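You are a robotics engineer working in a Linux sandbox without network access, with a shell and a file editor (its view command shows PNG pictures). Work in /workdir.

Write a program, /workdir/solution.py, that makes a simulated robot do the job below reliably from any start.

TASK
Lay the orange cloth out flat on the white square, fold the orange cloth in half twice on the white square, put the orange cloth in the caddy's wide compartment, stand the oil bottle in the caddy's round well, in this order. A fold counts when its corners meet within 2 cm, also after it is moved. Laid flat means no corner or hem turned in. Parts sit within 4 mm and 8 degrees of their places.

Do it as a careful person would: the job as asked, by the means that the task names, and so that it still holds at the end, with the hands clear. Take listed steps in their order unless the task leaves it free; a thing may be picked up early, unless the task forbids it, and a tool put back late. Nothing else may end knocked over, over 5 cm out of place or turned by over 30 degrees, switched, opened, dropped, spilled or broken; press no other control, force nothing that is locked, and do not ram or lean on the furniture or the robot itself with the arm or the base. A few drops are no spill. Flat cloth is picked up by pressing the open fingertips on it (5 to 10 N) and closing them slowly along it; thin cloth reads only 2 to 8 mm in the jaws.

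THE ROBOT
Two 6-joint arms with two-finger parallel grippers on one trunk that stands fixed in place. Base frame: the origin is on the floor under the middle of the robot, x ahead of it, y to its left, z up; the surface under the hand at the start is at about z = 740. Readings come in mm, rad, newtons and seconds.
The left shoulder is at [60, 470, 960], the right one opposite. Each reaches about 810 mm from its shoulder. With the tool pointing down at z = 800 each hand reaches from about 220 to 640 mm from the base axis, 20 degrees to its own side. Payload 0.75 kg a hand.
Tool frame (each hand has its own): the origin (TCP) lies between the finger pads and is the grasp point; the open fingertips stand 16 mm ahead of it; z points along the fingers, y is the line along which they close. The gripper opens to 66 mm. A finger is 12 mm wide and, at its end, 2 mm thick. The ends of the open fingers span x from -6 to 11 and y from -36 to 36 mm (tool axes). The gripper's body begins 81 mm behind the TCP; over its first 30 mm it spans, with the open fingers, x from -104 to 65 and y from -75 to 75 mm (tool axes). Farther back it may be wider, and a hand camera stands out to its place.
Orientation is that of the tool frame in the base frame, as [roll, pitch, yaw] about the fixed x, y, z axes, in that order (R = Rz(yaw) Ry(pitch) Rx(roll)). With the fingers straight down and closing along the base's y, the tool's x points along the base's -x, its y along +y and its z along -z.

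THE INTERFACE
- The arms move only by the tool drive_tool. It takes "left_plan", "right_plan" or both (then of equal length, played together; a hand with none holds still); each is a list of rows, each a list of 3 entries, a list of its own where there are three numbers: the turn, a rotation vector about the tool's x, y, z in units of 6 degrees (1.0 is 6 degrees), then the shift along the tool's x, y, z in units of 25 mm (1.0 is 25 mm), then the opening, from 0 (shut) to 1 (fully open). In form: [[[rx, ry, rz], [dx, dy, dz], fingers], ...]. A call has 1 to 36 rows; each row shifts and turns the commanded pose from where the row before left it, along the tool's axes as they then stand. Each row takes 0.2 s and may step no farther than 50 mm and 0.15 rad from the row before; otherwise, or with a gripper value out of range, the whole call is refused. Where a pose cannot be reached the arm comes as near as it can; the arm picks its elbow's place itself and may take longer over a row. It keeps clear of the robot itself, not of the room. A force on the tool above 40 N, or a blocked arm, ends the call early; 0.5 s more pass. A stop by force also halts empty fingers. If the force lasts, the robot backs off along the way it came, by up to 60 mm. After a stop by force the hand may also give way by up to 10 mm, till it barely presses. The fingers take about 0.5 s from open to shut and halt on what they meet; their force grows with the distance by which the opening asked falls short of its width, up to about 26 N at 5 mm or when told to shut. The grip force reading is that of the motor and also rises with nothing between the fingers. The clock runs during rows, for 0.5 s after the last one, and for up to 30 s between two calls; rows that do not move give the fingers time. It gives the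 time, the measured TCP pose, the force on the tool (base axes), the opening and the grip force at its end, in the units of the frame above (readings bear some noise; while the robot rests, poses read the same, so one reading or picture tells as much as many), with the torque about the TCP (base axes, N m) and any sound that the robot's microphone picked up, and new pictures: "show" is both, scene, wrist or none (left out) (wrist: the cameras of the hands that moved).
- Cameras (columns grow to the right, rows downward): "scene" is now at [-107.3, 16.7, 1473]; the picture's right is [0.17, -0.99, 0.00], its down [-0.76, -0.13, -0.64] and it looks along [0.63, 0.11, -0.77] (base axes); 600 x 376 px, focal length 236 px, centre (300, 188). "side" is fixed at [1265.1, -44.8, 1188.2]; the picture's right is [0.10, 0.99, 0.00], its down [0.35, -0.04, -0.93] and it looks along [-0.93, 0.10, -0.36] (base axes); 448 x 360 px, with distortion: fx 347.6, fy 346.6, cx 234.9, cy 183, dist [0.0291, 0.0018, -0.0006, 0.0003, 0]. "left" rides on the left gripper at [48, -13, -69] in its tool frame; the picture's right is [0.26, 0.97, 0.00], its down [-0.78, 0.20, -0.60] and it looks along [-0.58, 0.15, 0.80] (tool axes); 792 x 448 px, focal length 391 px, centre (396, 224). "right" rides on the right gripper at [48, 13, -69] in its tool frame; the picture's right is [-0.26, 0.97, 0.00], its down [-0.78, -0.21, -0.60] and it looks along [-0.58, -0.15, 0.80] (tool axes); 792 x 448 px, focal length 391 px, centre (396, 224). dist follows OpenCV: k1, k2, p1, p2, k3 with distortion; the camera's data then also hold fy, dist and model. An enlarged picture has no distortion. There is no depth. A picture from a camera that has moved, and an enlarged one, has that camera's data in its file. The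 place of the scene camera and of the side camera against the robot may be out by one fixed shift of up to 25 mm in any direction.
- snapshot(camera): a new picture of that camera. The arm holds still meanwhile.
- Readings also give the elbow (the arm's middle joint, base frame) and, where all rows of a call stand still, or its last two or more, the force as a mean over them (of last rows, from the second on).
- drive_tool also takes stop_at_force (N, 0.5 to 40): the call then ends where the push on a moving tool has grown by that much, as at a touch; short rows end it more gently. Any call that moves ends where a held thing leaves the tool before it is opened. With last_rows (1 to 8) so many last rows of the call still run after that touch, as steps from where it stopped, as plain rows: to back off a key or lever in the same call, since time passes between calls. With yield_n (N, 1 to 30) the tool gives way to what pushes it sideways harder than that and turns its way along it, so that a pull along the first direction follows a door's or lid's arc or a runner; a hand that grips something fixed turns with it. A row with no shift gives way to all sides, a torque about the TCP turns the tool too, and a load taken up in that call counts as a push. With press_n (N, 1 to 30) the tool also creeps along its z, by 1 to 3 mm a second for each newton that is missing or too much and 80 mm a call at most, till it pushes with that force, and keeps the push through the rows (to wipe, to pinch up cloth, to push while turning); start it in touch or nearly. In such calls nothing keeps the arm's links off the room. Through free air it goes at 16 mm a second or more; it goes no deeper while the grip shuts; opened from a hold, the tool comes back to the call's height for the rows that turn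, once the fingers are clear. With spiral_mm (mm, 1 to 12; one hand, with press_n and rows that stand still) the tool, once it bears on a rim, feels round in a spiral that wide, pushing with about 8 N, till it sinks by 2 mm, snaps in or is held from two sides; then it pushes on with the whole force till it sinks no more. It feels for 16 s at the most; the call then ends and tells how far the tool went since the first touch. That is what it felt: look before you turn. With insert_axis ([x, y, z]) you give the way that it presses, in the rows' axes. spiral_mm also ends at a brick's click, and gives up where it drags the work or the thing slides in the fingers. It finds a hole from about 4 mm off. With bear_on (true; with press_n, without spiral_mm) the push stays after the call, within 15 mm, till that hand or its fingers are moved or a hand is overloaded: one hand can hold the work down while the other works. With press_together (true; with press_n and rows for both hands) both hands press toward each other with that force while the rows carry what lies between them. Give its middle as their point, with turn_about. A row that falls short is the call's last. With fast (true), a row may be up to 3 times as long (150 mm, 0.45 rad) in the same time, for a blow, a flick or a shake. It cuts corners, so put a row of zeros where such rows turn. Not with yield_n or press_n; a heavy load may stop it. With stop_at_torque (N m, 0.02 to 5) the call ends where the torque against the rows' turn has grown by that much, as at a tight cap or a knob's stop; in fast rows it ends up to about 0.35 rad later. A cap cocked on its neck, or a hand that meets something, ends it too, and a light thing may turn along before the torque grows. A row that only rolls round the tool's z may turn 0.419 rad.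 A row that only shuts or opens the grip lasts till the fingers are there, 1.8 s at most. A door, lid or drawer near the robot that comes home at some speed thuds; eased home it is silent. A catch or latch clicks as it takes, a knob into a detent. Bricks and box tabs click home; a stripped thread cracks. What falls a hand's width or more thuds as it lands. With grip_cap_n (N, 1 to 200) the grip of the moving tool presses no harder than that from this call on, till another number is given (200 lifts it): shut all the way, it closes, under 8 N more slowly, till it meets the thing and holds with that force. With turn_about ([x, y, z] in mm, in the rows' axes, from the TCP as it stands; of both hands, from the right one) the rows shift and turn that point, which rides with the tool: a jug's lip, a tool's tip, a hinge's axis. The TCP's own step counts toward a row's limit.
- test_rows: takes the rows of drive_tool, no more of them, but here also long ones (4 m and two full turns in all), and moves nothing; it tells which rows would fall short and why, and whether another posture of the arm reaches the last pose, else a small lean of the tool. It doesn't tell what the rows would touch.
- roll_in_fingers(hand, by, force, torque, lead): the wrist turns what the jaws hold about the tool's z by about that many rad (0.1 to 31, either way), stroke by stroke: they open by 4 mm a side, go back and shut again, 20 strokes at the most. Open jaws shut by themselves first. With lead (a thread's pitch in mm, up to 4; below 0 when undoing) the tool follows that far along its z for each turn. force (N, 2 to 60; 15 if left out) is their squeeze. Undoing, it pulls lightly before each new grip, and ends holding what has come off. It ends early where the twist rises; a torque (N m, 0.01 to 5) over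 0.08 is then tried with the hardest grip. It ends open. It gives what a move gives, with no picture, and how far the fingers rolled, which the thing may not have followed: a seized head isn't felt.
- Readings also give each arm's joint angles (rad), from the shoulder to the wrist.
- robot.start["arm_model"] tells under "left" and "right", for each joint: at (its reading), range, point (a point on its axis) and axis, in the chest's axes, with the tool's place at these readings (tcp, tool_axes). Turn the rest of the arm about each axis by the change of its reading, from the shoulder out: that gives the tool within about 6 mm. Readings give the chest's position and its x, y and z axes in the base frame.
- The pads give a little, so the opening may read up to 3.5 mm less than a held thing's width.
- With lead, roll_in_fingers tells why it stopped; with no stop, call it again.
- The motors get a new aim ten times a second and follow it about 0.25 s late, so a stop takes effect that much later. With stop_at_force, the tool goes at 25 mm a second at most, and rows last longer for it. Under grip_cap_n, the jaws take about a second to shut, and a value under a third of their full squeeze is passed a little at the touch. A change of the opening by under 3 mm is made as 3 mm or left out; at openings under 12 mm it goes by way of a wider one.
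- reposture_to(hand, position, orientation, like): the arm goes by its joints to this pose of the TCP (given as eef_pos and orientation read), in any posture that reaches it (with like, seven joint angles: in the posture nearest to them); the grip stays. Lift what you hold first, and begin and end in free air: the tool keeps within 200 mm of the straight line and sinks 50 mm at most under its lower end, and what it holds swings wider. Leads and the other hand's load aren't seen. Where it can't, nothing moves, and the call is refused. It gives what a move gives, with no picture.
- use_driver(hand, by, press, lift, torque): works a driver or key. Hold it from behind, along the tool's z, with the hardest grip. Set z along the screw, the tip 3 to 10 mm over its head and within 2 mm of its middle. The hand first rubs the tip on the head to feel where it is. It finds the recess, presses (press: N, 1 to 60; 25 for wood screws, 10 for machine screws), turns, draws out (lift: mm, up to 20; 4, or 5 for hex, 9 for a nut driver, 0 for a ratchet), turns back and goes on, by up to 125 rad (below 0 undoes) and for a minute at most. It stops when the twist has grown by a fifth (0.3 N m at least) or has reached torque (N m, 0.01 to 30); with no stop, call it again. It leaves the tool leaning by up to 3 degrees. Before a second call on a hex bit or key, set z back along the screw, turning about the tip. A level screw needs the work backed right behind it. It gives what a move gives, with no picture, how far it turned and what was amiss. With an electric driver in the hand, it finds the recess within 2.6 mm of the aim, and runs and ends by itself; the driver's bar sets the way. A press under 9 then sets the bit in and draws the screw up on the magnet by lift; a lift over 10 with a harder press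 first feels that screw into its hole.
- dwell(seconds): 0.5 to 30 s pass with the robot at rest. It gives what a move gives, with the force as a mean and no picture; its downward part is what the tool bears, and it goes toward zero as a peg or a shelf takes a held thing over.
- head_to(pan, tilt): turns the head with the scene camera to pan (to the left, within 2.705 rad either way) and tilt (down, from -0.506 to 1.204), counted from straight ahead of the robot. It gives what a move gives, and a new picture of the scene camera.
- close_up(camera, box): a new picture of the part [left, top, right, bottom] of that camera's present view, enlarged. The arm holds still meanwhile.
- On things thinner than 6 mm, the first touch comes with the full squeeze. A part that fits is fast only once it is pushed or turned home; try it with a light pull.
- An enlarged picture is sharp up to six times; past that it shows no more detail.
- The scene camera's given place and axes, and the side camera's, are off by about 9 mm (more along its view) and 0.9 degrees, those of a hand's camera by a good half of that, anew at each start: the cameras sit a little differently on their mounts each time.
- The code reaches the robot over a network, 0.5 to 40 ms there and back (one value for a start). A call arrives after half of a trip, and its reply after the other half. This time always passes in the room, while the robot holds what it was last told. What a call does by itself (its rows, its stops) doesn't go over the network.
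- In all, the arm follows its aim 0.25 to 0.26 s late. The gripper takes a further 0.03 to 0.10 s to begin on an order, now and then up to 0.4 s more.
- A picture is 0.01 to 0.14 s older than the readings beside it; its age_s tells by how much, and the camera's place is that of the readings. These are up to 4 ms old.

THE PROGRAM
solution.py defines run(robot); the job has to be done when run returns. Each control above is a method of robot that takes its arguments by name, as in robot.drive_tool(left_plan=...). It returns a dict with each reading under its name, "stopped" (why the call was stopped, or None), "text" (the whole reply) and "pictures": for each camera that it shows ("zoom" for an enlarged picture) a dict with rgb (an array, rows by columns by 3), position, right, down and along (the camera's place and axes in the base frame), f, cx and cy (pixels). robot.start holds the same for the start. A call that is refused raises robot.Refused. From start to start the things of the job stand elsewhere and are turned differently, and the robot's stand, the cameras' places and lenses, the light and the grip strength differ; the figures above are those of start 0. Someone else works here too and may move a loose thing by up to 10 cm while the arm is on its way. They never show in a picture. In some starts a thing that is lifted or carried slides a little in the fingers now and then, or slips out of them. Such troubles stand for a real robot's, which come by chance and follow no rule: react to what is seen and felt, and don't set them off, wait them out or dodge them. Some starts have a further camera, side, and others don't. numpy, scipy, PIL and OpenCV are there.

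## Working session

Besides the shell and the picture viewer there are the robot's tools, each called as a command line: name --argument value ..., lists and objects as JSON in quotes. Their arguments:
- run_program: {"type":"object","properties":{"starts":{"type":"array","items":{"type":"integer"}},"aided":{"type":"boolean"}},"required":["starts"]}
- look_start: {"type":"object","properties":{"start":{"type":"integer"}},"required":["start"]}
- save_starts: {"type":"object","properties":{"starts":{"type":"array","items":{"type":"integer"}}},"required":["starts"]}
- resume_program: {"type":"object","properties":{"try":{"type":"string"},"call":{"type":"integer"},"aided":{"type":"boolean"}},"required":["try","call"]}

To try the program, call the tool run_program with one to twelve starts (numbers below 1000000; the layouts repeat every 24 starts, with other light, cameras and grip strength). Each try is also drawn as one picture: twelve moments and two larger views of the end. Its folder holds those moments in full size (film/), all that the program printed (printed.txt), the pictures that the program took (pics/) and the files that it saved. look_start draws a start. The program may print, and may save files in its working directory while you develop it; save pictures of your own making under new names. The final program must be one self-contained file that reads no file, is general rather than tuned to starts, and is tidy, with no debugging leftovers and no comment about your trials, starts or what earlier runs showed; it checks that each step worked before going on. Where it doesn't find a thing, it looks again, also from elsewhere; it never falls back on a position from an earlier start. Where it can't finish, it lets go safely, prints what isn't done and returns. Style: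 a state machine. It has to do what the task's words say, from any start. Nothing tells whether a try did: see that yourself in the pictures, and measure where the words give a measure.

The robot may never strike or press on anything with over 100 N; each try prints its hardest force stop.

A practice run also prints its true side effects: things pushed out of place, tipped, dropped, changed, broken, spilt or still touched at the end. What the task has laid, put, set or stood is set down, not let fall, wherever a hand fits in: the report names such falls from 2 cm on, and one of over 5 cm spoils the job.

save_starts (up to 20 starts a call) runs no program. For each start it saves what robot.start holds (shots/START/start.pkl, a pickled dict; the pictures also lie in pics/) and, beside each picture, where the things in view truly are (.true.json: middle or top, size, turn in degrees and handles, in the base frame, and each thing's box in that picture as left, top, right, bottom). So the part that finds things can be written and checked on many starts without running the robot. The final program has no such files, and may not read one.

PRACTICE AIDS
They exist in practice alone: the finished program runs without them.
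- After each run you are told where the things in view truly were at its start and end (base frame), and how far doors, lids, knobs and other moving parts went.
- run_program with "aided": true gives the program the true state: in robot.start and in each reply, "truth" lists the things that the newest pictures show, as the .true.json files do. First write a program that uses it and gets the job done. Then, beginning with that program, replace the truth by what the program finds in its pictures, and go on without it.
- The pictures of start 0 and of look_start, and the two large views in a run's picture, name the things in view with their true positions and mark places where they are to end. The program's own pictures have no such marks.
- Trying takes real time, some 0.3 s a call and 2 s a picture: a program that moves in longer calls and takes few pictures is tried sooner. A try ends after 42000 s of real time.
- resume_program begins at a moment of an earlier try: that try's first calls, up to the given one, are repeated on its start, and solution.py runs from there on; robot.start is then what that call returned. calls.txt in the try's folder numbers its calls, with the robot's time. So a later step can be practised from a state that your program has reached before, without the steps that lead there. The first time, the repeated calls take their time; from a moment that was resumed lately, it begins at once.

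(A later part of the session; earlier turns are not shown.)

```bash
cd /workdir; cat src/handling.py src/job_look.py
```

```text
# ---------------------------------------------------------------- handling cloth

PRESS = 9.0  # newtons
CREEP = 1.4 * UP  # a row that doesn't move at all would wait for the fingers


class Pinch:
    """Where a hand is to pinch: the outer finger's spot, the way from it to the inner finger, and the opening.

    The inner finger stays put while the jaws shut, unless the pinch is centred. Partner is the other hand's place,
    and thickness is what the jaws read at least when they have a good hold.
    """

    def __init__(self, hand, outer, inward, opening, centred=False, partner=None, stance=None, thickness=1.45):
        self.hand, self.opening, self.centred, self.thickness = hand, opening, centred, thickness
        self.middle = outer + unit(inward) * opening / 2
        outward = heading(radial(hand, self.middle))
        utmost = self.middle + outward * (6.0 + max(0.0, outward @ unit(inward)) * opening / 2 * (not centred))
        self.stance = stance or level_attitude(hand, raised(utmost, TABLE), bearing(inward) + np.pi / 2, partner)
        if self.middle[0] < STAND_FRONT + 7 + 0.1 * abs(self.middle[1] - SHOULDER[hand][1]):
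            self.stance = None
        if self.stance:
            self.yaw, self.tilt = self.stance
            self.axes = attitude(self.yaw, self.tilt)
            self.sign = np.sign(self.axes[:2, 1] @ inward)
            self.line = self.sign * self.axes[:2, 1]
            self.askew = abs(float(cross2(self.line, unit(inward))))

    @classmethod
    def at_tip(cls, hand, tip, partner=None, opening=30.0):
        """A small bite of a tip, along its middle line; a larger one would crease it for good."""
        return cls(hand, tip.place - 2.0 * tip.inward, tip.inward, opening, partner=partner)

    @classmethod
    def along_hem(cls, hand, place, along, inside, inset, opening, centred=False):
        """A pleat across a hem, with both fingers on the cloth even where the jaws can't be set parallel to it."""
        across = turned(unit(along), np.pi / 2)
        across *= np.sign(across @ inside)
        pinch = cls(hand, place - opening / 2 * unit(along) + inset * across, along, opening, centred)
        if pinch.stance:
            pinch.middle = pinch.middle + across * max(0.0, pinch.askew * opening / 2 - 2.0)
        return pinch

    def touch(self):
        """The tool's tip when the fingers touch down."""
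        pad = np.clip(2.5 + 20 * self.tilt, -4.0, 9.0)
        return raised(self.middle - pad * self.axes[:2, 0], touch_height(self.axes))

    def face_about(self):
        """The same pinch with the hand turned by half a turn."""
        self.yaw, self.tilt, self.sign = wrapped(self.yaw + np.pi), -self.tilt, -self.sign
        self.axes = attitude(self.yaw, self.tilt)

    def rolled(self, angle):
        """The axes with the outer finger raised by this angle."""
        return spin(angle * raised(turned(self.line, np.pi / 2), 0.0)) @ self.axes

    def widen(self, more):
        self.opening += more
        if not self.centred:
            self.middle = self.middle + self.line * (more / 2 + 3.0)


def touch_height(axes):
    return TABLE + 0.5 + 9.0 * norm(axes[:2, 2])


class Handler:
    """The hands' moves with the cloth."""

    def __init__(self, arms):
        self.arms = arms
        self.held = {}
        self.nudge = 25.0

    def holds(self, *hands):
        return all(hand in self.held and 0.7 < self.arms.width(hand) < 14 for hand in hands)

    def hover(self, spots):
        """Steers the tips till they stand right above their spots. Gives the aims that this took."""
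        aims = dict(spots)
        for _ in range(3):
            self.arms.move({hand: [(aim + 7 * UP,)] for hand, aim in aims.items()}, speed=60)
            off = {hand: raised(self.arms.pose(hand)[0] - spot, 0.0) for hand, spot in spots.items()}
            if max(map(norm, off.values())) < 0.9:
                break
            aims = {hand: aims[hand] - 0.8 * np.clip(off[hand], -6, 6) for hand in spots}
        return aims

    def press_on(self, spots):
        """From just above, sets each tip on its spot and presses. Gives the poses that keep up the push."""
        arms = self.arms
        arms.play({hand: [(spot + height * UP, arms.aim(hand)[1], arms.opening[hand], push)
                          for height, push in ((4.0, 0.0), (0.5, 0.0), (0.0, PRESS))] for hand, spot in spots.items()})
        return {hand: (raised(spot, arms.pose(hand)[0][2] - 0.5), arms.aim(hand)[1]) for hand, spot in spots.items()}

    def shut_on(self, pinches):
        spots = {p.hand: p.touch() for p in pinches}
        poses, tracks = self.press_on(self.hover(spots) if pinches[0].centred else spots), {}
        for p in pinches:
            tip, axes = poses[p.hand]
            slide = 0.0 if p.centred else p.sign / 2
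            tracks[p.hand] = [(tip + slide * (p.opening - width) * axes[:, 1] + CREEP * (0.5 - row % 2), axes, width, PRESS)
                              for row, width in enumerate((*np.linspace(p.opening, 13.0, 6)[1:], 0.0, 0.0), 1)]
            self.held[p.hand] = p
        self.arms.play(tracks)

    def pinch(self, pinches, from_side=0.0):
        """Presses the open fingertips on the cloth and shuts them. True if every hand then holds some."""
        arms = self.arms
        if not arms.move({p.hand: [(p.touch() + [0, SIDE[p.hand] * from_side, 80], p.axes, p.opening),
                                   (p.touch() + 40 * UP,), (p.touch() + 12 * UP,)] for p in pinches}):
            return False
        self.shut_on(pinches)
        missed = [p for p in pinches if arms.width(p.hand) < p.thickness]
        if missed:
            for p in missed:
                p.widen(10.0)
            arms.move({p.hand: [(arms.aim(p.hand)[0] + UP, None, 20.0), (arms.aim(p.hand)[0] + 2 * UP, None, p.opening),
                                (arms.aim(p.hand)[0] + 20 * UP,), (p.touch() + 16 * UP,)] for p in missed})
            self.shut_on(missed)
        return self.holds(*(p.hand for p in pinches))

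    def let_go(self, hands, sweep=(0.0, 0.0), floor=TABLE):
        """Opens the jaws close above the floor and lifts them; a sweep lays over the flap that stood in them."""
        arms, paths = self.arms, {}
        high = [hand for hand in hands if self.holds(hand) and arms.aim(hand)[0][2] > floor + 25]
        for nearer in (0.0, 0.2, 0.2) if high else ():
            places = {hand: arms.aim(hand)[0] + nearer * (SHOULDER[hand] - arms.aim(hand)[0]) for hand in high}
            if arms.move({hand: [(raised(place, floor + 18),)] for hand, place in places.items()}, speed=120):
                break
        for hand in hands:
            tip = arms.aim(hand)[0]
            away = tip + raised(sweep, 0.0)
            paths[hand] = [(tip + CREEP, None, 16.0), (tip, None, 16.0 if any(sweep) else 36.0),
                           (tip + CREEP,), (away,), (away + 45 * UP,)]
            self.held.pop(hand, None)
        arms.move(paths, speed=110)

    def drag(self, strokes):
        """Presses the fingertips on the cloth and slides it: (from, to) for each hand. False if out of reach."""
        stances = {hand: level_attitude(hand, raised(max(ends, key=lambda p: norm(p - SHOULDER[hand][:2])), TABLE),
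                                        radial(hand, ends[1]), strokes[OTHER[hand]][1]) for hand, ends in strokes.items()}
        if not all(stances.values()):
            return False
        arms = self.arms
        axes = {hand: attitude(*stance) for hand, stance in stances.items()}
        spots = {hand: raised(strokes[hand][0], touch_height(axes[hand])) for hand in strokes}
        if not arms.move({hand: [(spot + 70 * UP, axes[hand], 16.0), (spot + 12 * UP,)] for hand, spot in spots.items()}):
            return False
        poses = self.press_on(spots)
        arms.move({hand: [(poses[hand][0] + raised(end - start, 0.0),)] for hand, (start, end) in strokes.items()}, 70, PRESS)
        arms.move({hand: [(arms.aim(hand)[0] + 45 * UP,)] for hand in strokes}, speed=110)
        return True

    def stroke(self, pinches, steps):
        """The inner finger pins the cloth while the outer one goes through (opening, height above the cloth) steps."""
        arms = self.arms

        def pose(p, pin, width, lift):
            return pin + raised(-p.line * width / 2, lift / 2), p.rolled(lift / width), width

        pins = {p.hand: p.touch() + raised(p.line * p.opening / 2, 0.0) for p in pinches}
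        starts = {p.hand: pose(p, pins[p.hand], *steps[0]) for p in pinches}
        if not arms.move({hand: [(tip + 70 * UP, axes, width), (tip + 35 * UP,), (tip + 12 * UP,)]
                          for hand, (tip, axes, width) in starts.items()}):
            return
        pressed = self.press_on({hand: start[0] for hand, start in starts.items()})
        arms.play({p.hand: [(*pose(p, pins[p.hand] + pressed[p.hand][0] - starts[p.hand][0], *step), PRESS)
                            for step in steps[1:]] for p in pinches})
        arms.move({p.hand: [(arms.aim(p.hand)[0] + 50 * UP,)] for p in pinches}, speed=130)

    def smooth(self, pinches):
        """A pinch backward: the outer finger skims over the corner and unfolds what lies on top of it."""
        self.stroke(pinches, list(zip(np.linspace(13.0, FULL_OPEN, 9), np.linspace(2.6, 0.8, 9))))

    def uncurl(self, pinches):
        """A smoothed corner still points up. Held down and nudged inward, it gets a slight crease the other way."""
        self.stroke(pinches, [(13.0, 2.6), (19.0, 2.2), (25.0, 1.6), (30.0, 0.8), (34.0, 0.0), (34.0, -0.3),
                              (30.0, -0.3), (self.nudge, -0.3)])

    @staticmethod
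    def trail(length, travel, slack=20.0, last=6.0):
        """(distance, height) of a hand that lays hanging cloth down: level at first, so that its end trails."""
        laid = min(25 + slack, 0.3 * length)
        return [(0.0, length + slack), (travel - length + laid - 10, length - laid), (travel - 25, last + 12), (travel, last)]

    def lay_kite(self, start, end):
        """Hangs the cloth from the right hand and draws it out on the table. True if the hand still holds it."""
        arms = self.arms
        tip, upright = arms.aim("right")[0], attitude(bearing(end - start) + np.pi / 2)
        arms.move({"right": [(raised(tip[:2] + 25 * self.held["right"].line, TABLE + 90),)]})
        if self.holds("right"):
            arms.move({"right": [(raised((tip[:2] + start) / 2, TABLE + 380), upright), (raised(start, TABLE + 445), upright)]})
            self.put_down({"right": [(raised(start + gone * unit(end - start), TABLE + height), upright)
                                     for gone, height in self.trail(392.0, norm(end - start), 32.0, 14.0)]})
        return self.holds("right")

    def put_down(self, paths, speed=200.0):
        self.arms.move(paths, speed=speed)

    def lay(self, start, end, length, span, ease=16.0, splay=None):
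        """Both hands lift the cloth till it hangs by this length, stretch it across the way and lay it from start to end.

        Jaws that hold corners are turned to the splay, which keeps the hem between them from rolling over.
        True if both hands still hold the cloth.
        """
        arms = self.arms
        tips = {hand: arms.pose(hand)[0][:2] for hand in HANDS}
        middle, line = (tips["left"] + tips["right"]) / 2, tips["left"] - tips["right"]
        turn = wrapped(np.pi / 2 - bearing(line))
        yaws = {hand: radial(hand, tips[hand]) + wrapped(bearing(arms.aim(hand)[1][:2, 1]) - np.pi / 2 - radial(hand, tips[hand]))
                for hand in HANDS}
        twists = {hand: 0.0 if splay is None else -SIDE[hand] * splay - wrapped(yaws[hand] - bearing(line), np.pi) for hand in HANDS}

        def waypoint(hand, place, height, share, width, twisted=0.0):
            half = SIDE[hand] * width / 2 * heading(bearing(line) + share * turn)
            tip = raised(place + half, TABLE + height)
            yaw = yaws[hand] + share * turn + twisted * twists[hand]
            yaw = np.clip(yaw, radial(hand, tip) - 2.6, radial(hand, tip) + 2.6)
            return tip, attitude(yaw, lean_from(place - half, tip, yaw))

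        arms.move({hand: [(raised(tips[hand] - SIDE[hand] * ease / 2 * unit(line), TABLE + 45),)] for hand in HANDS})
        if not self.holds(*HANDS):
            return False
        lift, down = {}, {}
        for hand in HANDS:
            lift[hand] = [waypoint(hand, middle + share * (start - middle), np.interp(share, [0.0, 0.8], [90.0, length + 35]),
                                   share, norm(line) - ease, share / 2) for share in np.linspace(0, 1, 6)]
            lift[hand].append(waypoint(hand, start, length + 35, 1.0, span, 0.5))
            down[hand] = [waypoint(hand, start + gone * unit(end - start), height, 1.0, span, twisted)
                          for (gone, height), twisted in zip(self.trail(length, norm(end - start)), (0.5, 0.7, 1.0, 1.0))]
            tip, axes = down[hand][-1]
            yaw = bearing(axes[:2, 1]) - np.pi / 2
            if extension(hand, tip, axes) > WRIST_REACH:
                stance = level_attitude(hand, raised(tip, TABLE), yaw)
                if stance:
                    axes = attitude(*stance) @ spin(np.pi * UP * (abs(wrapped(stance[0] - yaw)) > np.pi / 2))
            down[hand][-2:] = [(tip + 9 * norm(axes[:2, 2]) * UP, axes) for tip, _ in down[hand][-2:]]
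        arms.move(lift)
        self.put_down(down)
        return self.holds(*HANDS)

    def fan(self, target):
        """The left hand carries its end of a strip's spine over to the other end, and lets go there.

        It first peels the strip back along the diagonal, then circles the spine's middle, so the flap is never slack.
        """
        arms = self.arms
        start = arms.pose("left")[0][:2]
        along = unit(target - start)
        across = turned(along, np.pi / 2)
        pivot = (start + target) / 2 - 17 * across
        yaw = wrapped(bearing(arms.aim("left")[1][:2, 1]) - np.pi / 2)

        def mirrored(angle, height, share=1.0):
            normal = turned(along, angle)
            return (raised(start + 2 * share * normal * ((pivot - start) @ normal), TABLE + height),
                    attitude(yaw - share * (np.pi - 2 * angle)))

        peel = [mirrored(np.pi / 4, height, share) for share, height in ((0.15, 35.0), (0.5, 75.0), (1.0, 40.0))]
        circle = [mirrored(np.pi / 4 * left, np.interp(left, [0.0, 0.15, 0.7, 1.0], [12.0, 35.0, 35.0, 40.0]))
                  for left in np.linspace(1, 0, 9)[1:]]
        arms.move({"left": peel + circle}, speed=110)
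        self.let_go(["left"], sweep=-22 * across, floor=TABLE + 4)


# ---------------------------------------------------------------- the job

NEAR, FAR = (3, 0), (2, 1)  # the corners for the left and the right hand
TURNED_IN = 9.5  # a corner that looks cut off by more is folded


class Job:
    """A state machine: each state is a method that acts, checks the outcome and gives the next state, or None."""

    STEPS = ("lay the cloth flat on the square", "fold it in half twice", "put it in the caddy", "stand the bottle in the well")
    HEAD_POSES = ((0.0, 0.85), (-0.25, 0.95), (0.25, 0.75))

    def __init__(self, robot):
        self.robot = robot
        self.arms = Arms(robot)
        self.eyes = Eyes(robot, self.arms)
        self.handler = Handler(self.arms)
        self.done = [False] * len(self.STEPS)
        self.spent = collections.Counter()
        self.random = np.random.default_rng(0)
        self.square, self.view, self.cloth = None, None, None
        self.well, self.caddy_yaw, self.grip = None, 0.0, None
        self.just_held, self.flaps, self.cuts = [], [], None
        self.spine_end, self.inset = None, 0.0

    def spend(self, what, most):
        self.spent[what] += 1
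        return self.spent[what] <= most

    # ------------------------------------------------------------ moving about and looking

    def park(self, hands=HANDS, wide=True):
        """Lifts the hands and takes them to the sides, out of the scene camera's way."""
        paths = {}
        for hand in hands:
            tip, axes = self.arms.aim(hand)
            place = np.array([340.0, 470.0 * SIDE[hand], 1010.0])
            if not wide:
                place = np.array([np.clip(tip[0], 330.0, 520.0), self.square[1] + 250.0 * SIDE[hand], 900.0])
                place[1] = SIDE[hand] * max(SIDE[hand] * place[1], 230.0)
            if norm(tip - place) > 30:
                paths[hand] = [(raised(tip, max(tip[2], 840.0)), axes), (place, attitude(-0.3 * SIDE[hand]), 36.0)]
        if paths:
            self.arms.move(paths, speed=240)

    def step_aside(self):
        """Takes the left hand out of the view of the caddy and the bottle."""
        tip, axes = self.arms.aim("left")
        place = np.array([290.0, 610.0, 1030.0])
        if norm(tip - place) > 30:
            self.arms.move({"left": [(raised(tip, max(tip[2], 930.0)), axes), (place, attitude(0.5))]}, speed=240)

    def find_square(self):
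        """Finds the white square, and from the hands' pictures of it how the arms and cameras truly sit."""
        self.park()
        self.eyes.turn_head(*self.HEAD_POSES[self.spent["square"]])
        middle = rough_square(self.eyes.scene(raised(rectangle(np.array([520.0, 20.0]), (680, 800)), TABLE)))
        if middle is not None:
            scene = self.eyes.scene(raised(rectangle(middle, SQUARE + 130), TABLE))
            self.square = self.eyes.calibrate(middle, scene, self.shots_around(middle))
        if self.square is not None:
            return self.take_tip
        return self.find_square if self.spend("square", len(self.HEAD_POSES) - 1) else None

    def shots_around(self, middle):
        shots = {hand: [] for hand in HANDS}
        for around, distance, height in ((1.6, 370, 260), (2.4, 270, 330), (1.4, 250, 280), (1.8, 220, 180)):
            paths = {}
            for hand in HANDS:
                tip = raised(middle + distance * heading(SIDE[hand] * around), TABLE + height + 20 * self.spent["square"])
                tip[0] = np.clip(tip[0], 290.0, 560.0)
                toward = middle - tip[:2]
                paths[hand] = [(tip, attitude(bearing(toward), np.arctan2(norm(toward), height) - 0.42), FULL_OPEN)]
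            self.arms.move(paths, speed=240)
            self.arms.rest(HANDS, show="wrist")
            for hand in HANDS:
                shots[hand].append(self.eyes.raw_wrist(hand))
        return shots

    def see_cloth(self):
        zone = rectangle(self.square + [0, -170], (680, 820))
        outline = orange_outline(self.eyes.scene(raised(zone, TABLE)), self.square)
        if outline is not None:
            low, high = outline.points.min(0), outline.points.max(0)
            zone = rectangle((low + high) / 2, np.maximum(high - low + 70, (200, 460)))
            self.view = self.eyes.scene(raised(zone, TABLE))
            outline = orange_outline(self.view, self.square) or outline
        self.cloth = outline
        return outline

    def look_elsewhere(self, state):
        return state if self.spend('look', 1) else None

    def see_caddy(self):
        """Finds the well and the caddy's heading; a well that is hidden keeps its last place."""
        view = self.eyes.scene(raised(rectangle(self.square + [20, 420], (520, 560)), CADDY_TOP))
        well = find_well(view, self.square + [100, 330], 140)
        if well is not None:
            self.well, self.caddy_yaw = well, caddy_yaw(view, well)
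        return view

    def on_table(self, pinch):
        offset = pinch.middle - self.square
        return bool(pinch.stance) and offset[0] > 14 - TABLE_FRONT and offset[1] > 14 - TABLE_RIGHT
```

```bash
cd /workdir; cat src/job_flat.py src/job_fold.py
```

```text
    # ------------------------------------------------------------ states that lay the cloth flat

    def survey(self):
        """Looks at the free cloth and picks the next step from how open it lies."""
        self.done = [False] * len(self.STEPS)
        self.park(wide=False)
        cloth = self.see_cloth()
        if cloth is None:
            return self.look_elsewhere(self.survey)
        sheet = Sheet(cloth)
        slack = 1.0 + 0.12 * np.clip(self.spent["lay"] - 3, 0, 4)
        turned_in = sheet.cuts > TURNED_IN * slack
        if self.lies_open(4.0):
            rounds, before, self.cuts = self.spent["smooth"], self.cuts, sheet.cuts
            self.flaps = [k for k in range(4) if rounds == 0 or turned_in[k] and (rounds == 1 or sheet.cuts[k] < before[k] - 3)]
            if self.flaps and self.spend("smooth", 4):
                return self.smooth_corners
        if not turned_in.any() and self.lies_open(1.4 * slack):
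            if self.spend("uncurl", 1):
                return self.uncurl_corners
            if self.lies_open(slack) and self.lies_on_square():
                self.done[0] = True
                return self.fold_once
            if self.spend("tug", 2):
                return self.tug
        if cloth.area > 0.58 * CLOTH ** 2 and self.spent["hem"] < (6 if cloth.area > 0.85 * CLOTH ** 2 else 2):
            return self.take_hem
        return self.take_tip

    def lies_open(self, slack):
        """Whether the outline is a full square with straight sides."""
        sheet = Sheet(self.cloth)
        return (self.cloth.area > (1.02 - 0.035 * slack) * CLOTH ** 2 and sheet.fill > 1 - 0.015 * slack
                and max(sheet.waviness) < 9 * slack)

    def lies_on_square(self):
        return np.abs(self.cloth.points - self.square).max() < SQUARE / 2 + 1 and abs(Sheet(self.cloth).yaw) < 0.2

    def flat_place(self):
        """Where the open cloth is best laid: on the square, as near to the hands' common reach as that allows."""
        return self.square + np.clip([470.0, 0.0] - self.square, [-22, -18], [22, 18])

    def corner_pinches(self, sheet, pair, insets, opening):
        """For the left and the right corner of a pair, as far as insets names them and the hands reach them."""
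        pinches = [Pinch(hand, sheet.corners[k] + insets[k] * sheet.inward[k], sheet.inward[k], opening, partner=sheet.corners[other])
                   for hand, k, other in zip(HANDS, pair, pair[::-1]) if k in insets]
        pinches = [pinch for pinch in pinches if self.on_table(pinch)]
        if pinches:
            self.park([hand for hand in HANDS if hand not in (pinch.hand for pinch in pinches)], wide=False)
        return pinches

    def smooth_corners(self):
        """A corner that has been pinched stays folded over until a finger has pressed it flat."""
        sheet = Sheet(self.cloth)
        insets = {k: max(-3.0, min(2 * sheet.gaps[k] - 42, sheet.gaps[k] - 4)) for k in self.flaps}
        for pair in (NEAR, FAR):
            pinches = self.corner_pinches(sheet, pair, insets, FULL_OPEN)
            if pinches:
                self.handler.smooth(pinches)
        return self.survey

    def uncurl_corners(self):
        """The near corners were the last ones held; if they stayed curled up they would stand off the folded cloth."""
        pinches = self.corner_pinches(Sheet(self.cloth), NEAR, dict.fromkeys(NEAR, 7.0), 34.0)
        if pinches:
            self.handler.uncurl(pinches)
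        return self.survey

    def slide_to(self, place):
        """Two fingertips near the leading corners slide the open cloth to a place and pull it straight."""
        sheet = Sheet(self.cloth)
        ahead = 1.0 if place[0] > sheet.middle[0] else -1.0
        for behind, inside in ((32.0, 18.0), (45.0, 15.0), (60.0, 13.0), (80.0, 13.0), (110.0, 13.0)):
            strokes = {}
            for hand, index in zip(HANDS, FAR if ahead > 0 else NEAR):
                inset = np.array([ahead * behind, SIDE[hand] * inside])
                goal = place + np.array([ahead * np.mean(sheet.sides[::2]), SIDE[hand] * (sheet.sides[2 - int(ahead)] + 8)]) / 2
                strokes[hand] = (sheet.corners[index] - turned(inset, sheet.yaw), goal - inset)
            if self.handler.drag(strokes):
                return True
        return False

    def tug(self):
        return self.survey if self.slide_to(self.flat_place()) else self.take_hem

    def take_tip(self):
        """The right hand takes the likeliest corner and draws the cloth out by it."""
        self.park()
        cloth = self.see_cloth()
        if cloth is None:
            return self.look_elsewhere(self.take_tip)
        tips = [(corner_odds(self.view, cloth, tip) + self.random.uniform(0.0, 0.3), tip) for tip in cloth.tips]
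        tips += [(-9.0, Tip(point, unit(cloth.middle - point))) for point in cloth.points[::20]]
        choices = []
        for odds, tip in tips:
            pinch = Pinch.at_tip("right", tip, opening=30.0 + 8.0 * min(self.spent["miss"], 2))
            if self.on_table(pinch):
                again = any(norm(tip.place - spot) < 50 for spot in self.just_held)
                choices.append((odds - 0.5 * pinch.tilt - 2.0 * pinch.askew - 2.5 * again, pinch))
        self.just_held, self.spent["hem"] = [], 0
        if not choices:
            return self.fetch
        pinch = max(choices, key=lambda choice: choice[0])[1]
        start = np.array([max(335.0, self.square[0] - 225), min(self.square[1] + 160, 175.0)])
        if self.handler.pinch([pinch]) and self.handler.lay_kite(start, start + 540 * heading(-1.36)):
            self.spent["miss"] = self.spent["tail"] = self.spent["apex"] = 0
            return self.take_tail
        self.spent["miss"] += 1
        self.handler.let_go(["right"])
        return self.take_tip

    def fetch(self):
        """The left hand brings cloth that the right one can't reach to the middle of the table."""
        cloth = self.cloth
        pinches = [Pinch("left", point, cloth.middle - point, 40.0) for point in cloth.points[::10]]
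        pinches = [pinch for pinch in pinches if self.on_table(pinch)]
        if not pinches or not self.spend("fetch", 4):
            return None
        if self.handler.pinch([min(pinches, key=lambda pinch: pinch.tilt + pinch.askew + pinch.middle[1] / 500)]):
            self.arms.move({"left": [(self.arms.aim("left")[0] + 40 * UP,), (np.array([400.0, -60.0, TABLE + 40]),)]})
        self.handler.let_go(["left"])
        return self.take_tip

    def drop_anchor(self):
        self.just_held = [self.arms.pose("right")[0][:2]]
        self.handler.let_go(list(self.handler.held) or ["right"])
        return self.take_tip

    def take_tail(self):
        """The left hand takes the hem near the far end; stretched between the hands, the cloth hangs as a triangle."""
        cloth = self.see_cloth()
        if cloth is None:
            return self.drop_anchor
        anchor = self.arms.pose("right")[0][:2]
        reaches = np.linalg.norm(cloth.points - anchor, axis=1)
        index = int(np.argmax(reaches))
        tail, choices = cloth.points[index], []
        for way in (1, -1):
            steps = int(np.clip(cloth.edge_from(index, way)[2] - 26, 46, 80) / Outline.STEP)
            before, spot, after = cloth.points[(index + way * steps + np.array([-9, 0, 9])) % len(reaches)]
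            pinch = Pinch.along_hem("left", spot, way * (after - before), turned(after - before, np.pi / 2), 9.0, 36.0)
            spread = abs(cross2(unit(spot - tail), unit(anchor - tail)))
            if self.on_table(pinch) and spread > 0.4:
                choices.append((min(spread, 0.75) + steps / 100 - 0.2 * pinch.tilt, pinch))
        if not choices or reaches.max() < 352 - 14 * min(self.spent["short"], 3):
            self.spent["short"] += 1
            return self.drop_anchor
        if not self.handler.pinch([max(choices, key=lambda choice: choice[0])[1]]):
            self.handler.let_go(["left"])
            self.park(["left"])
            return self.take_tail if self.spend("tail", 3) else self.drop_anchor
        span = norm(self.arms.pose("left")[0][:2] - anchor) + 5
        start = np.array([max(275.0, self.square[0] - 275), min(self.square[1] + 140, 175.0) - span / 2])
        if not self.handler.lay(start, start + [335, 0], 240.0, span):
            self.handler.let_go(HANDS)
            return self.survey
        self.handler.let_go(["left"])
        return self.take_apex

    def take_apex(self):
        """The triangle's apex is a neighbour of the held corner; by these two the cloth hangs open."""
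        self.park(["left"], wide=False)
        cloth = self.see_cloth()
        if cloth is None or not self.handler.holds("right"):
            return self.drop_anchor
        anchor = self.arms.pose("right")[0][:2]
        apex = cloth.farthest(cloth.points @ heading(np.pi + 0.25))
        pinch = Pinch.at_tip("left", apex, anchor)
        if not (self.on_table(pinch) and 205 < norm(apex.place - anchor) < 335):
            return self.drop_anchor
        if not self.handler.pinch([pinch]):
            self.handler.let_go(["left"])
            return self.take_apex if self.spend("apex", 3) else self.drop_anchor
        return self.lay_open

    def take_hem(self):
        """Both hands take two neighbouring corners of the roughly spread cloth.

        Taken by its far corners the cloth is laid down turned over, so what was tucked under comes to lie on top.
        """
        sheet, choices = Sheet(self.cloth), []
        is_open = self.lies_open(4.0)
        tips = sheet.tips
        if is_open:
            tips = [Tip(corner + gap * inward, inward) if cut > TURNED_IN else tip
                    for tip, corner, inward, gap, cut in zip(tips, sheet.corners, sheet.inward, sheet.gaps, sheet.cuts)]
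        for pair in [FAR] if is_open and self.spent["back"] < 2 else (FAR, NEAR, (0, 1), (2, 3)):
            left, right = sorted((tips[k] for k in pair), key=lambda tip: -tip.place[1])
            line = left.place - right.place
            pinches = [Pinch.at_tip("left", left, right.place), Pinch.at_tip("right", right, left.place)]
            clean = left.cornerness + right.cornerness
            if (all(map(self.on_table, pinches)) and 205 < norm(line) < 335 and unit(line)[1] > 0.3
                    and (clean > 1.2 or self.cloth.area > 0.75 * CLOTH ** 2)):
                again = sum(norm(tip.place - spot) < 60 for tip in (left, right) for spot in self.just_held)
                value = 0.5 * clean - 0.4 * again - sum(0.3 * p.tilt + p.askew for p in pinches) + unit(line)[1]
                choices.append((value + 0.4 * (pair == FAR) + self.random.uniform(0, 0.15), pinches))
        if not choices:
            if is_open and self.spend("back", 2):
                self.slide_to(np.array([max(430.0, self.square[0] - 125), 0.6 * self.square[1]]))
                self.park(wide=False)
                return self.take_hem if self.see_cloth() else self.survey
            return self.take_tip
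        self.spent["hem"] += 1
        if not self.handler.pinch(max(choices, key=lambda choice: choice[0])[1]):
            self.handler.let_go(HANDS)
            return self.survey
        return self.lay_open

    def lay_open(self):
        """Hung by two corners, the cloth falls open; it is laid toward the robot so that the free hem trails."""
        span = norm(self.arms.pose("left")[0] - self.arms.pose("right")[0])
        span += np.clip(276 - span, 3, 16)
        y = self.flat_place()[1]
        end = max(np.clip(self.square[0] - 155, 287.0, 315.0), self.square[0] - TABLE_FRONT + 35)
        farthest = SHOULDER["left"][0] + np.sqrt(745.0 ** 2 - (SHOULDER["left"][1] + abs(y) - span / 2) ** 2)
        self.handler.lay(np.array([min(end + 375, farthest), y]), np.array([end, y]), 288.0, span, splay=0.7)
        self.just_held = [self.arms.pose(hand)[0][:2] for hand in HANDS]
        self.handler.let_go(HANDS)
        self.spent["lay"] += 1
        self.spent["tug"] = self.spent["smooth"] = self.spent["uncurl"] = self.spent["back"] = 0
        return self.survey

    # ------------------------------------------------------------ states that fold the cloth and put it away

    def fold_once(self):
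        """Lifted by the middles of its side hems, the cloth hangs in half; it is laid down so, spine first."""
        arms, corners = self.arms, Sheet(self.cloth).corners
        pinches = []
        for hand, near, far in (("left", 3, 2), ("right", 0, 1)):
            middle = (corners[near] + corners[far]) / 2 - SIDE[hand] * self.skew * unit(corners[far] - corners[near])
            pinches.append(Pinch.along_hem(hand, middle, corners[far] - corners[near], self.cloth.middle - middle, 11.0, 38.0, True))
        if not all(map(self.on_table, pinches)):
            return self.take_hem
        if pinches[0].yaw < 0:
            pinches[0].face_about()  # the left hand needs half a turn to the right for the second fold
        if not self.handler.pinch(pinches):
            self.handler.let_go(HANDS)
            return self.survey
        self.inset = self.cloth.depth(arms.pose("left")[0])
        span = norm(arms.pose("left")[0] - arms.pose("right")[0])
        room = (SQUARE - np.mean(Sheet(self.cloth).sides[1::2])) / 2 - 8
        end = np.array([max(self.square[0] - 166, 345.0 if self.square[1] > -30 else 0.0),
                        self.square[1] + np.clip(60 - self.square[1], -room, room)])
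        if not self.handler.lay(end + [230, 0], end, 132.0, span + 2, ease=4.0):
            self.handler.let_go(HANDS)
            return self.survey
        self.spine_end = arms.pose("right")[0][:2]
        self.handler.let_go(["right"], sweep=(-22.0, 0.0))
        return self.fold_twice

    def fold_twice(self):
        """The left hand, which has kept its hold, folds the strip's left half onto the right one."""
        self.park(["right"])
        sheet = Sheet(self.cloth) if self.see_cloth() else None
        start = self.arms.pose("left")[0][:2]
        along = unit(self.spine_end - start)
        edge = sheet and crossing((start, along), (sheet.corners[0], unit(sheet.corners[1] - sheet.corners[0])))
        if edge is None or norm(edge - self.spine_end) > 35 or not 125 < sheet.sides[0] < 175:
            self.handler.let_go(["left"])
            return self.survey
        self.handler.fan(edge + turned([self.overshoot - self.inset, -self.shy], bearing(along)))
        return self.check_quarter

    def check_quarter(self):
        self.step_aside()
        if self.see_cloth() is None:
            return self.survey
        sides = Sheet(self.cloth).sides
        if sides.min() < 120 or sides.max() > 180:
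            return self.survey
        self.done[1] = True
        return self.take_spine

    def take_spine(self):
        """The left hand takes the middle of the last fold, which faces the caddy and wraps all the layers."""
        self.see_caddy()
        if self.well is None:
            return self.look_elsewhere(self.check_quarter)
        corners = Sheet(self.cloth).corners
        inward = turned(unit(corners[2] - corners[3]), -np.pi / 2)
        pinch = Pinch("left", corners[2:].mean(0) - 6 * inward, inward, 40.0, stance=(bearing(inward) + np.pi / 2, 0.0))
        if not self.on_table(pinch):
            return self.survey
        pinch.axes = within_reach("left", raised(pinch.middle + 24 * inward, TABLE), pinch.rolled(-0.18))
        if not self.handler.pinch([pinch]):
            self.handler.let_go(["left"])
            return self.check_quarter if self.spend("spine", 3) else None
        return self.stow_cloth

    def stow_cloth(self):
        """Trailing behind the hand, the folded cloth slides over the caddy's wall and sinks into the compartment."""
        arms = self.arms
        tip = arms.aim("left")[0]
        arms.move({"left": [(raised(tip[:2] - 25 * self.handler.held["left"].line, TABLE + 40), attitude(self.caddy_yaw))]}, speed=110)
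        middle, way = self.well - WELL_TO_COMPARTMENT * heading(self.caddy_yaw), heading(self.caddy_yaw + np.pi / 2)
        path = ((-175, 75), (-40, 75), (42, 48), (72, 20))
        self.handler.put_down({"left": [(raised(middle + gone * way, TABLE + height), attitude(self.caddy_yaw))
                                        for gone, height in path]}, 110)
        self.handler.let_go(["left"], sweep=4 * way, floor=CADDY_FLOOR)
        return self.check_stowed

    def check_stowed(self):
        self.step_aside()
        self.look_caddy()
        self.done[2] = True
        return self.take_bottle
```

```bash
cd /workdir; cat src/job_bottle.py src/exp_common.py src/e4.py src/r24.py src/r25.py
```

```text
    # ------------------------------------------------------------ states that stand the bottle in the well

    def look_down(self, place, back, z, tilt):
        """The left hand's picture from just above a place."""
        yaw = radial("left", place)
        spot, tip = place - back * heading(yaw), self.arms.aim("left")[0]
        height = max(z, TABLE + BOTTLE_HEIGHT + 45)
        self.arms.move({"left": [(raised(tip, max(tip[2], height)),),
                                 (raised(spot, height), attitude(yaw, tilt), FULL_OPEN), (raised(spot, z),)]})
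        self.arms.rest(["left"], show="wrist")
        return self.eyes.wrist("left")

    def see_bottle(self, view):
        """The bottle's foot, wherever it stands upright; or None."""
        for floor, around, reach in ((TABLE, self.square + [40, 480], 220), (CADDY_TOP, self.well, 110)):
            place = find_bottle(view, around, reach, floor)
            if place is not None:
                return raised(place, floor)
        return None

    def take_bottle(self):
        self.step_aside()
        view = self.see_caddy()
        foot = self.see_bottle(view) if self.well is not None else None
        if not self.spend("bottle", 8):
            return None
        if foot is None:
            return self.look_elsewhere(self.take_bottle)
        yaw = radial("left", self.well)
        stance = level_attitude("left", raised(self.well + 12 * heading(yaw), 870), yaw)
        tilt = max(0.18, stance[1] if stance else 0.6)
        well = find_well(self.look_down(self.well, 38, CADDY_TOP + 78, tilt), self.well, 25)
        if well is None:
            return self.take_bottle
        place = find_bottle(self.look_down(foot[:2], 12, foot[2] + BOTTLE_HEIGHT + 34, tilt), foot[:2], 40, foot[2], False)
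        if place is None:
            return self.take_bottle
        outward = raised(heading(radial("left", place)), 0.0)
        grip = raised(place, foot[2] + 60) + 2 * outward
        self.arms.move({"left": [(grip + 45 * UP - 8 * outward,), (grip,), (None, None, 46.0), (None, None, 0.0), (None,)]},
                       speed=120)
        tip, axes = self.arms.pose("left")
        self.grip = BottleGrip(axes.T @ (raised(place, foot[2]) - tip) * [1, 0, 1], tilt, well - self.well)
        return self.carry_bottle if self.holds_bottle() else self.leave_bottle

    def holds_bottle(self):
        return abs(self.arms.width("left") - BOTTLE + 2) < 4

    def move_bottle(self, feet, speed):
        """Takes the held bottle's foot through (place, lean) pairs. True if it is still in the jaws."""
        path = [self.grip.pose(foot, lean) for foot, lean in feet]
        return self.arms.move({"left": path}, speed=speed, through_slips=False) and self.holds_bottle()

    def carry_bottle(self):
        """Low round the caddy to the side of the well, then up and over it."""
        foot = self.grip.foot(*self.arms.pose("left"))
        local = turned(foot[:2] - self.well, -self.caddy_yaw)
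        low = max(foot[2], TABLE) + 14
        side = self.well + turned([-10.0, np.sign(local[1]) * (COMPARTMENT[1] / 2 + 55)], self.caddy_yaw)
        if abs(local[1]) < COMPARTMENT[1] / 2 + 25:
            side = foot[:2]
        if not self.move_bottle([(raised(foot, low), 0.0), (raised(side, low), 0.0)], 55):
            return self.leave_bottle
        before = self.well
        self.see_caddy()
        if self.well is None or norm(self.well - before) < 2.5:
            self.well = before
        over = raised(self.well + self.grip.well_error, CADDY_TOP + 18)
        if not self.move_bottle([(raised(side, over[2]), 0.0), (over, 0.0)], 55):
            return self.leave_bottle
        return self.insert_bottle

    def insert_bottle(self):
        """The leaning bottle dips its edge into the well, which centres it; then it is righted and lowered."""
        rim = raised(self.well + self.grip.well_error, CADDY_TOP)
        outward = raised(heading(radial("left", rim)), 0.0)

        def dipped(lean, depth, beyond):
            return rim + beyond * outward + (BOTTLE / 2 * np.sin(lean) - depth) * UP, lean

        if not self.move_bottle([dipped(0.3, -6.0, 3.0)], 60):
            return self.leave_bottle
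        rim = rim - np.clip(self.arms.miss("left"), -3, 3)
        self.move_bottle([dipped(0.3, 5.0, 2.0), dipped(0.3, 7.0, -1.0)], 20)
        self.move_bottle([dipped(lean, depth, -2.0) for lean, depth in ((0.24, 7.5), (0.18, 8.0), (0.12, 9.0), (0.06, 10.0))]
                         + [dipped(0.0, 11.0, 0.0)], 20)
        if self.arms.miss("left")[2] < 6:
            self.move_bottle([dipped(0.0, CADDY_TOP - CADDY_FLOOR + 1.0, 0.0)], 35)
        if self.holds_bottle() and self.grip.foot(*self.arms.pose("left"))[2] > CADDY_TOP - 12 and self.spend("insertion", 4):
            self.move_bottle([dipped(0.0, -14.0, 0.0)], 60)
            self.grip.well_error = self.grip.well_error + turned([2.5, 0.0], 2.4 * self.spent["insertion"])
            return self.insert_bottle
        return self.leave_bottle

    def leave_bottle(self):
        """Sets down what is still held where it is, opens the hand and lifts it clear."""
        arms = self.arms
        if arms.width("left") > 15 and self.grip.foot(*arms.pose("left"))[2] > CADDY_FLOOR + 4:
            arms.move({"left": [(raised(arms.aim("left")[0], TABLE + 56),)]}, speed=25, stop_at_force=12)
        tip, axes = arms.pose("left")
        arms.move({"left": [(tip, axes), (None, None, 48.0), (None, None, FULL_OPEN), (None,)]})
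        arms.move({"left": [(tip - 45 * axes[:, 2],), (raised(tip - 45 * axes[:, 2], tip[2] + 110),)]}, speed=120)
        return self.check_bottle

    def check_bottle(self):
        """The cap has to stand over the well, at the height of a bottle on the well's floor."""
        self.step_aside()
        view = self.eyes.scene(raised(rectangle(self.well + [50, 0], (330, 300)), CADDY_TOP))
        self.done[3] = find_bottle(view, self.well, 12, CADDY_FLOOR, False) is not None
        return None if self.done[3] else self.take_bottle

import time, pickle, builtins
_LOG = open('log.txt', 'w')
def print(*a):
    builtins.print(*a, file=_LOG, flush=True)
T0 = time.time()
np.set_printoptions(precision=1, suppress=True, linewidth=200)
def log(A, tag):
    s = f"{tag:10s} t={A.last['time_s']:.1f} real={time.time()-T0:.0f}"
    for h in HANDS:
        s += f" | {h[0]} aim{A.aim[h][0]} got{A.read(h)[0]} F{A.force(h)} w{A.width(h)}"
    print(s)
def truth(r, name='orange cloth'):
    for t in r.get('truth') or []:
        if t['name'] == name: return t
def proj(c, P):
    d = np.asarray(P, float) - c['position']
    return np.stack([c['cx'] + c['f'] * (d @ c['right']) / (d @ c['along']), c['cy'] + c['f'] * (d @ c['down']) / (d @ c['along'])], -1)
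def zoom(robot, name, cam, P, r):
    uv = proj(cam, P); k = cam['f'] * r / ((np.asarray(P) - cam['position']) @ cam['along'])
    H, W = cam['rgb'].shape[:2]
    rep = robot.close_up(camera=name, box=[int(max(0, uv[0] - k)), int(max(0, uv[1] - k)), int(min(W, uv[0] + k)), int(min(H, uv[1] + k))])
    t = truth(rep)
    if t: print('   cloth', t.get('own_corners'), t.get('lies_open'), t.get('top_z'), {k: v for k, v in t.items() if k not in ('own_corners','lies_open','top_z','name','corners')})
    return rep

import inspect
def chain(n=2):
    names = [f.function for f in inspect.stack(0)[2:9] if f.function not in ('move', 'play', 'rest', 'step', 'run', '<dictcomp>', 'wrapped_put')]
    return '<'.join(names[:n])
class Dev(Job):
    n = 0; tag = ''; overshoot = 5.; skew = 3.5; shy = 3.; t = None; dS = np.zeros(2)
    def __init__(self, robot):
        super().__init__(robot); A = self.arms; H = self.handler; play = A.play; put = H.put_down
        def logged(tracks, **k):
            ok = play(tracks, **k); who = chain()
            if not who.startswith(('park', 'shots', 'step_aside', 'let_go')) or not ok:
                print(f"  {who:24s}{'' if ok else ' CUT'} t={A.last['time_s']:.1f}" + ''.join(f" | {h[0]} {A.pose(h)[0]} lag{A.miss(h)} F{np.round(A.last[h + '_contact_force']).astype(int)} w{A.width(h)}" for h in tracks))
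            return ok
        def wrapped_put(*a, **k):
            self.hang(); return put(*a, **k)
        pinch = H.pinch
        def logged_pinch(ps, **k):
            C = TC(self) if self.t else None
            print('  PINCH', [(p.hand[0], p.middle.round().tolist(), 'yaw %.2f tilt %.2f askew %.2f op %d' % (p.yaw, p.tilt, p.askew, p.opening), C is not None and int(np.linalg.norm(C[:, :2] - (p.middle - p.line * (p.opening / 2 - 2)), axis=1).min())) for p in ps])
            return pinch(ps, **k)
        A.play, H.put_down, H.pinch = logged, wrapped_put, logged_pinch
    def hang(self):
        A = self.arms; hs = [h for h in HANDS if h in self.handler.held]
        if not hs: return
        P = np.mean([A.pose(h)[0] for h in hs], 0); z = P[2]
        v = self.eyes.scene(np.vstack([raised(rectangle(P, (240, 380)), TABLE), raised(rectangle(P, (60, 380)), z + 30)]))
        self.t = truth(self.robot.seen); self.keep('hang', v, None, self.t)
        if self.t: print('   hand->corners', {h: np.linalg.norm(TC(self) - A.pose(h)[0], axis=1).round().astype(int).tolist() for h in hs})
    def see_cloth(self):
        o = super().see_cloth(); self.t = truth(self.robot.seen)
        self.keep(self.tag, self.view, o, self.t)
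        if o is not None and (o.area > .7 * 9e4 or self.tag.startswith('check')):
            s = Sheet(o); print('   sheet sides', s.sides, 'fill %.3f' % s.fill, 'gaps', s.gaps, 'cuts', s.cuts, 'wav', np.array(s.waviness), 'yaw %.2f' % s.yaw, 'mid', s.middle - self.square)
        if self.t and self.tag.startswith('check'): self.spread()
        return o
    def spread(self):
        C = TC(self); print('   SPREAD', self.tag, sorted(int(norm(C[i] - C[j])) for i in range(4) for j in range(i)))
    def look_caddy(self):
        M = self.well - WELL_TO_COMPARTMENT * heading(self.caddy_yaw)
        v = self.eyes.scene(raised(rectangle(M, (280, 300)), 760)); self.t = truth(self.robot.seen); self.keep('stowed', v, None, self.t); self.spread()
    def keep(self, tag, v, o, t):
        self.n += 1
        print('LOOK', self.n, tag, 'area %.2f' % (o.area / 9e4) if o else None, t and np.array(t['own_corners']).astype(int).tolist(), t and (t['lies_open'], t['top_z']), 'real %d' % (time.time() - T0))
        pickle.dump(dict(rgb=v.rgb.astype(np.uint8), position=v.position, right=v.axes[:, 0], down=v.axes[:, 1], along=v.axes[:, 2], f=v.f, cx=v.centre[0] + .5, cy=v.centre[1] + .5, square=self.square, truth=t, hands={h: (*self.arms.pose(h), self.arms.width(h)) for h in HANDS}, dS=self.dS, well=self.well, caddy_yaw=self.caddy_yaw), open(f'v{self.n:02d}_{tag}.pkl', 'wb'))
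        im = np.ascontiguousarray(v.rgb.astype(np.uint8)[..., ::-1])
        if o:
            cv2.polylines(im, [v.project(raised(o.points, 741.5)).round().astype(np.int32)], True, (255, 0, 0), 1)
            for p in o.tips:
                u = v.project(raised(p.place, 741.5)).astype(int); cv2.putText(im, '%d/%.1f' % (np.degrees(p.angle), p.cornerness), tuple(u), 0, .4, (0, 90, 0), 1)
        if t:
            for k, c in enumerate(t['own_corners']):
                cv2.circle(im, tuple(v.project(np.array(c) + np.r_[self.dS, 0]).astype(int)), 3, (0, 0, 255), -1)
        cv2.imwrite(f'a{self.n:02d}_{tag}.jpg', im)
    def zoom(self, tag, P, r):
        v = self.eyes.scene(raised(rectangle(P, r), TABLE)); self.keep(tag, v, None, self.t)
    def wrist_view(self, tag, hand):
        self.arms.rest([hand], show='wrist'); self.keep(tag, self.eyes.wrist(hand), None, self.t)

class Spy:
    def __init__(self, robot):
        self.r = robot; self.start = robot.start; self.Refused = robot.Refused; self.seen = robot.start; self.calls = 0
    def __getattr__(self, name):
        def call(**k):
            r = getattr(self.r, name)(**k); self.calls += 1
            if name == 'close_up' or r.get('pictures'): self.seen = r
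            if r.get('stopped') or 'out of reach' in r['text']: print('  STOP', name, r.get('stopped'), [l for l in r['text'].split('\n') if 'out of reach' in l])
            for l in r['text'].split('\n'):
                if 'sound' in l or 'hear' in l or 'microphone' in l: print('  SOUND', l)
            return r
        return call

def begin(robot, cls=Dev):
    J = cls(Spy(robot)); A = J.arms; state = J.find_square
    while state == J.find_square: state = step(J, state)
    S = J.square; t = truth(robot.start, 'white square')
    J.dS = S - np.array(t['top'][:2]) if t else np.zeros(2); print('dS', J.dS)
    print('STATE', dict(square=S.tolist(), dS=J.dS.tolist(), offsets={h: A.offsets[h].round(5).tolist() for h in HANDS}, mount={h: J.eyes.mount[h].round(5).tolist() for h in HANDS}, pos=J.eyes.whole.position.tolist(), axes=J.eyes.whole.axes.tolist()))
    J.var = int(round(robot.start['left_eef_pos'][0] * 10))
    return J

def TC(J): return np.array(J.t['own_corners']) + np.r_[J.dS, 0]
def step(J, state):
    J.tag = state.__name__; print('##', J.tag, J.arms.last['time_s'], 'call', J.robot.calls); return state()

def restore(robot, st, cls=Dev):
    J = cls(Spy(robot)); A = J.arms
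    J.square, J.dS = np.array(st['square']), np.array(st['dS'])
    for h in HANDS:
        A.offsets[h] = np.array(st['offsets'][h]); J.eyes.mount[h] = np.array(st['mount'][h]); A.aims[h] = A.pose(h)
    J.eyes.whole = View(robot.snapshot(camera='scene')['pictures']['scene']).placed(np.array(st['pos']), np.array(st['axes']))
    J.var = 0
    return J
class Exp(Dev):
    def fold_twice(self):
        self.tag = 'check_half'; return super().fold_twice()
    def check_quarter(self):
        s = super().check_quarter()
        if self.cloth is not None:
            sh = Sheet(self.cloth); self.zoom('quarter_z', sh.middle, (200, 230))
        return s
def run(robot):
    J = begin(robot, Exp); A = J.arms; state = J.survey if getattr(robot, "flat", False) else J.take_tip
    while state and (A.last['time_s'] < 330 or J.done[0]) and state != J.take_bottle:
        state = step(J, state)
    print('END', state, A.last['time_s'], J.done)
class Exp(Dev):
    def fold_twice(self):
        self.tag = 'check_half'; return super().fold_twice()
    def check_quarter(self):
        s = super().check_quarter()
        if self.cloth is not None:
            sh = Sheet(self.cloth); self.zoom('quarter_z', sh.middle, (200, 230)); side_view(self, 'q', raised(sh.corners[1], 748), 60)
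        return s
    def corners(self, tag):
        sh = Sheet(self.cloth)
        for k in NEAR: self.zoom(tag + '_z%d' % k, sh.corners[k], (90, 130))
    def uncurl_corners(self):
        self.corners('pre'); return super().uncurl_corners()
    def fold_once(self):
        self.corners('post'); return super().fold_once()
def run(robot):
    J = restore(robot, ST, Exp); A = J.arms; state = J.survey; t0 = A.last['time_s']
    while state and A.last['time_s'] < t0 + 110 and state not in (J.take_spine, J.take_hem, J.take_tip):
        state = step(J, state)
    print('END', state, A.last['time_s'], J.done)
```

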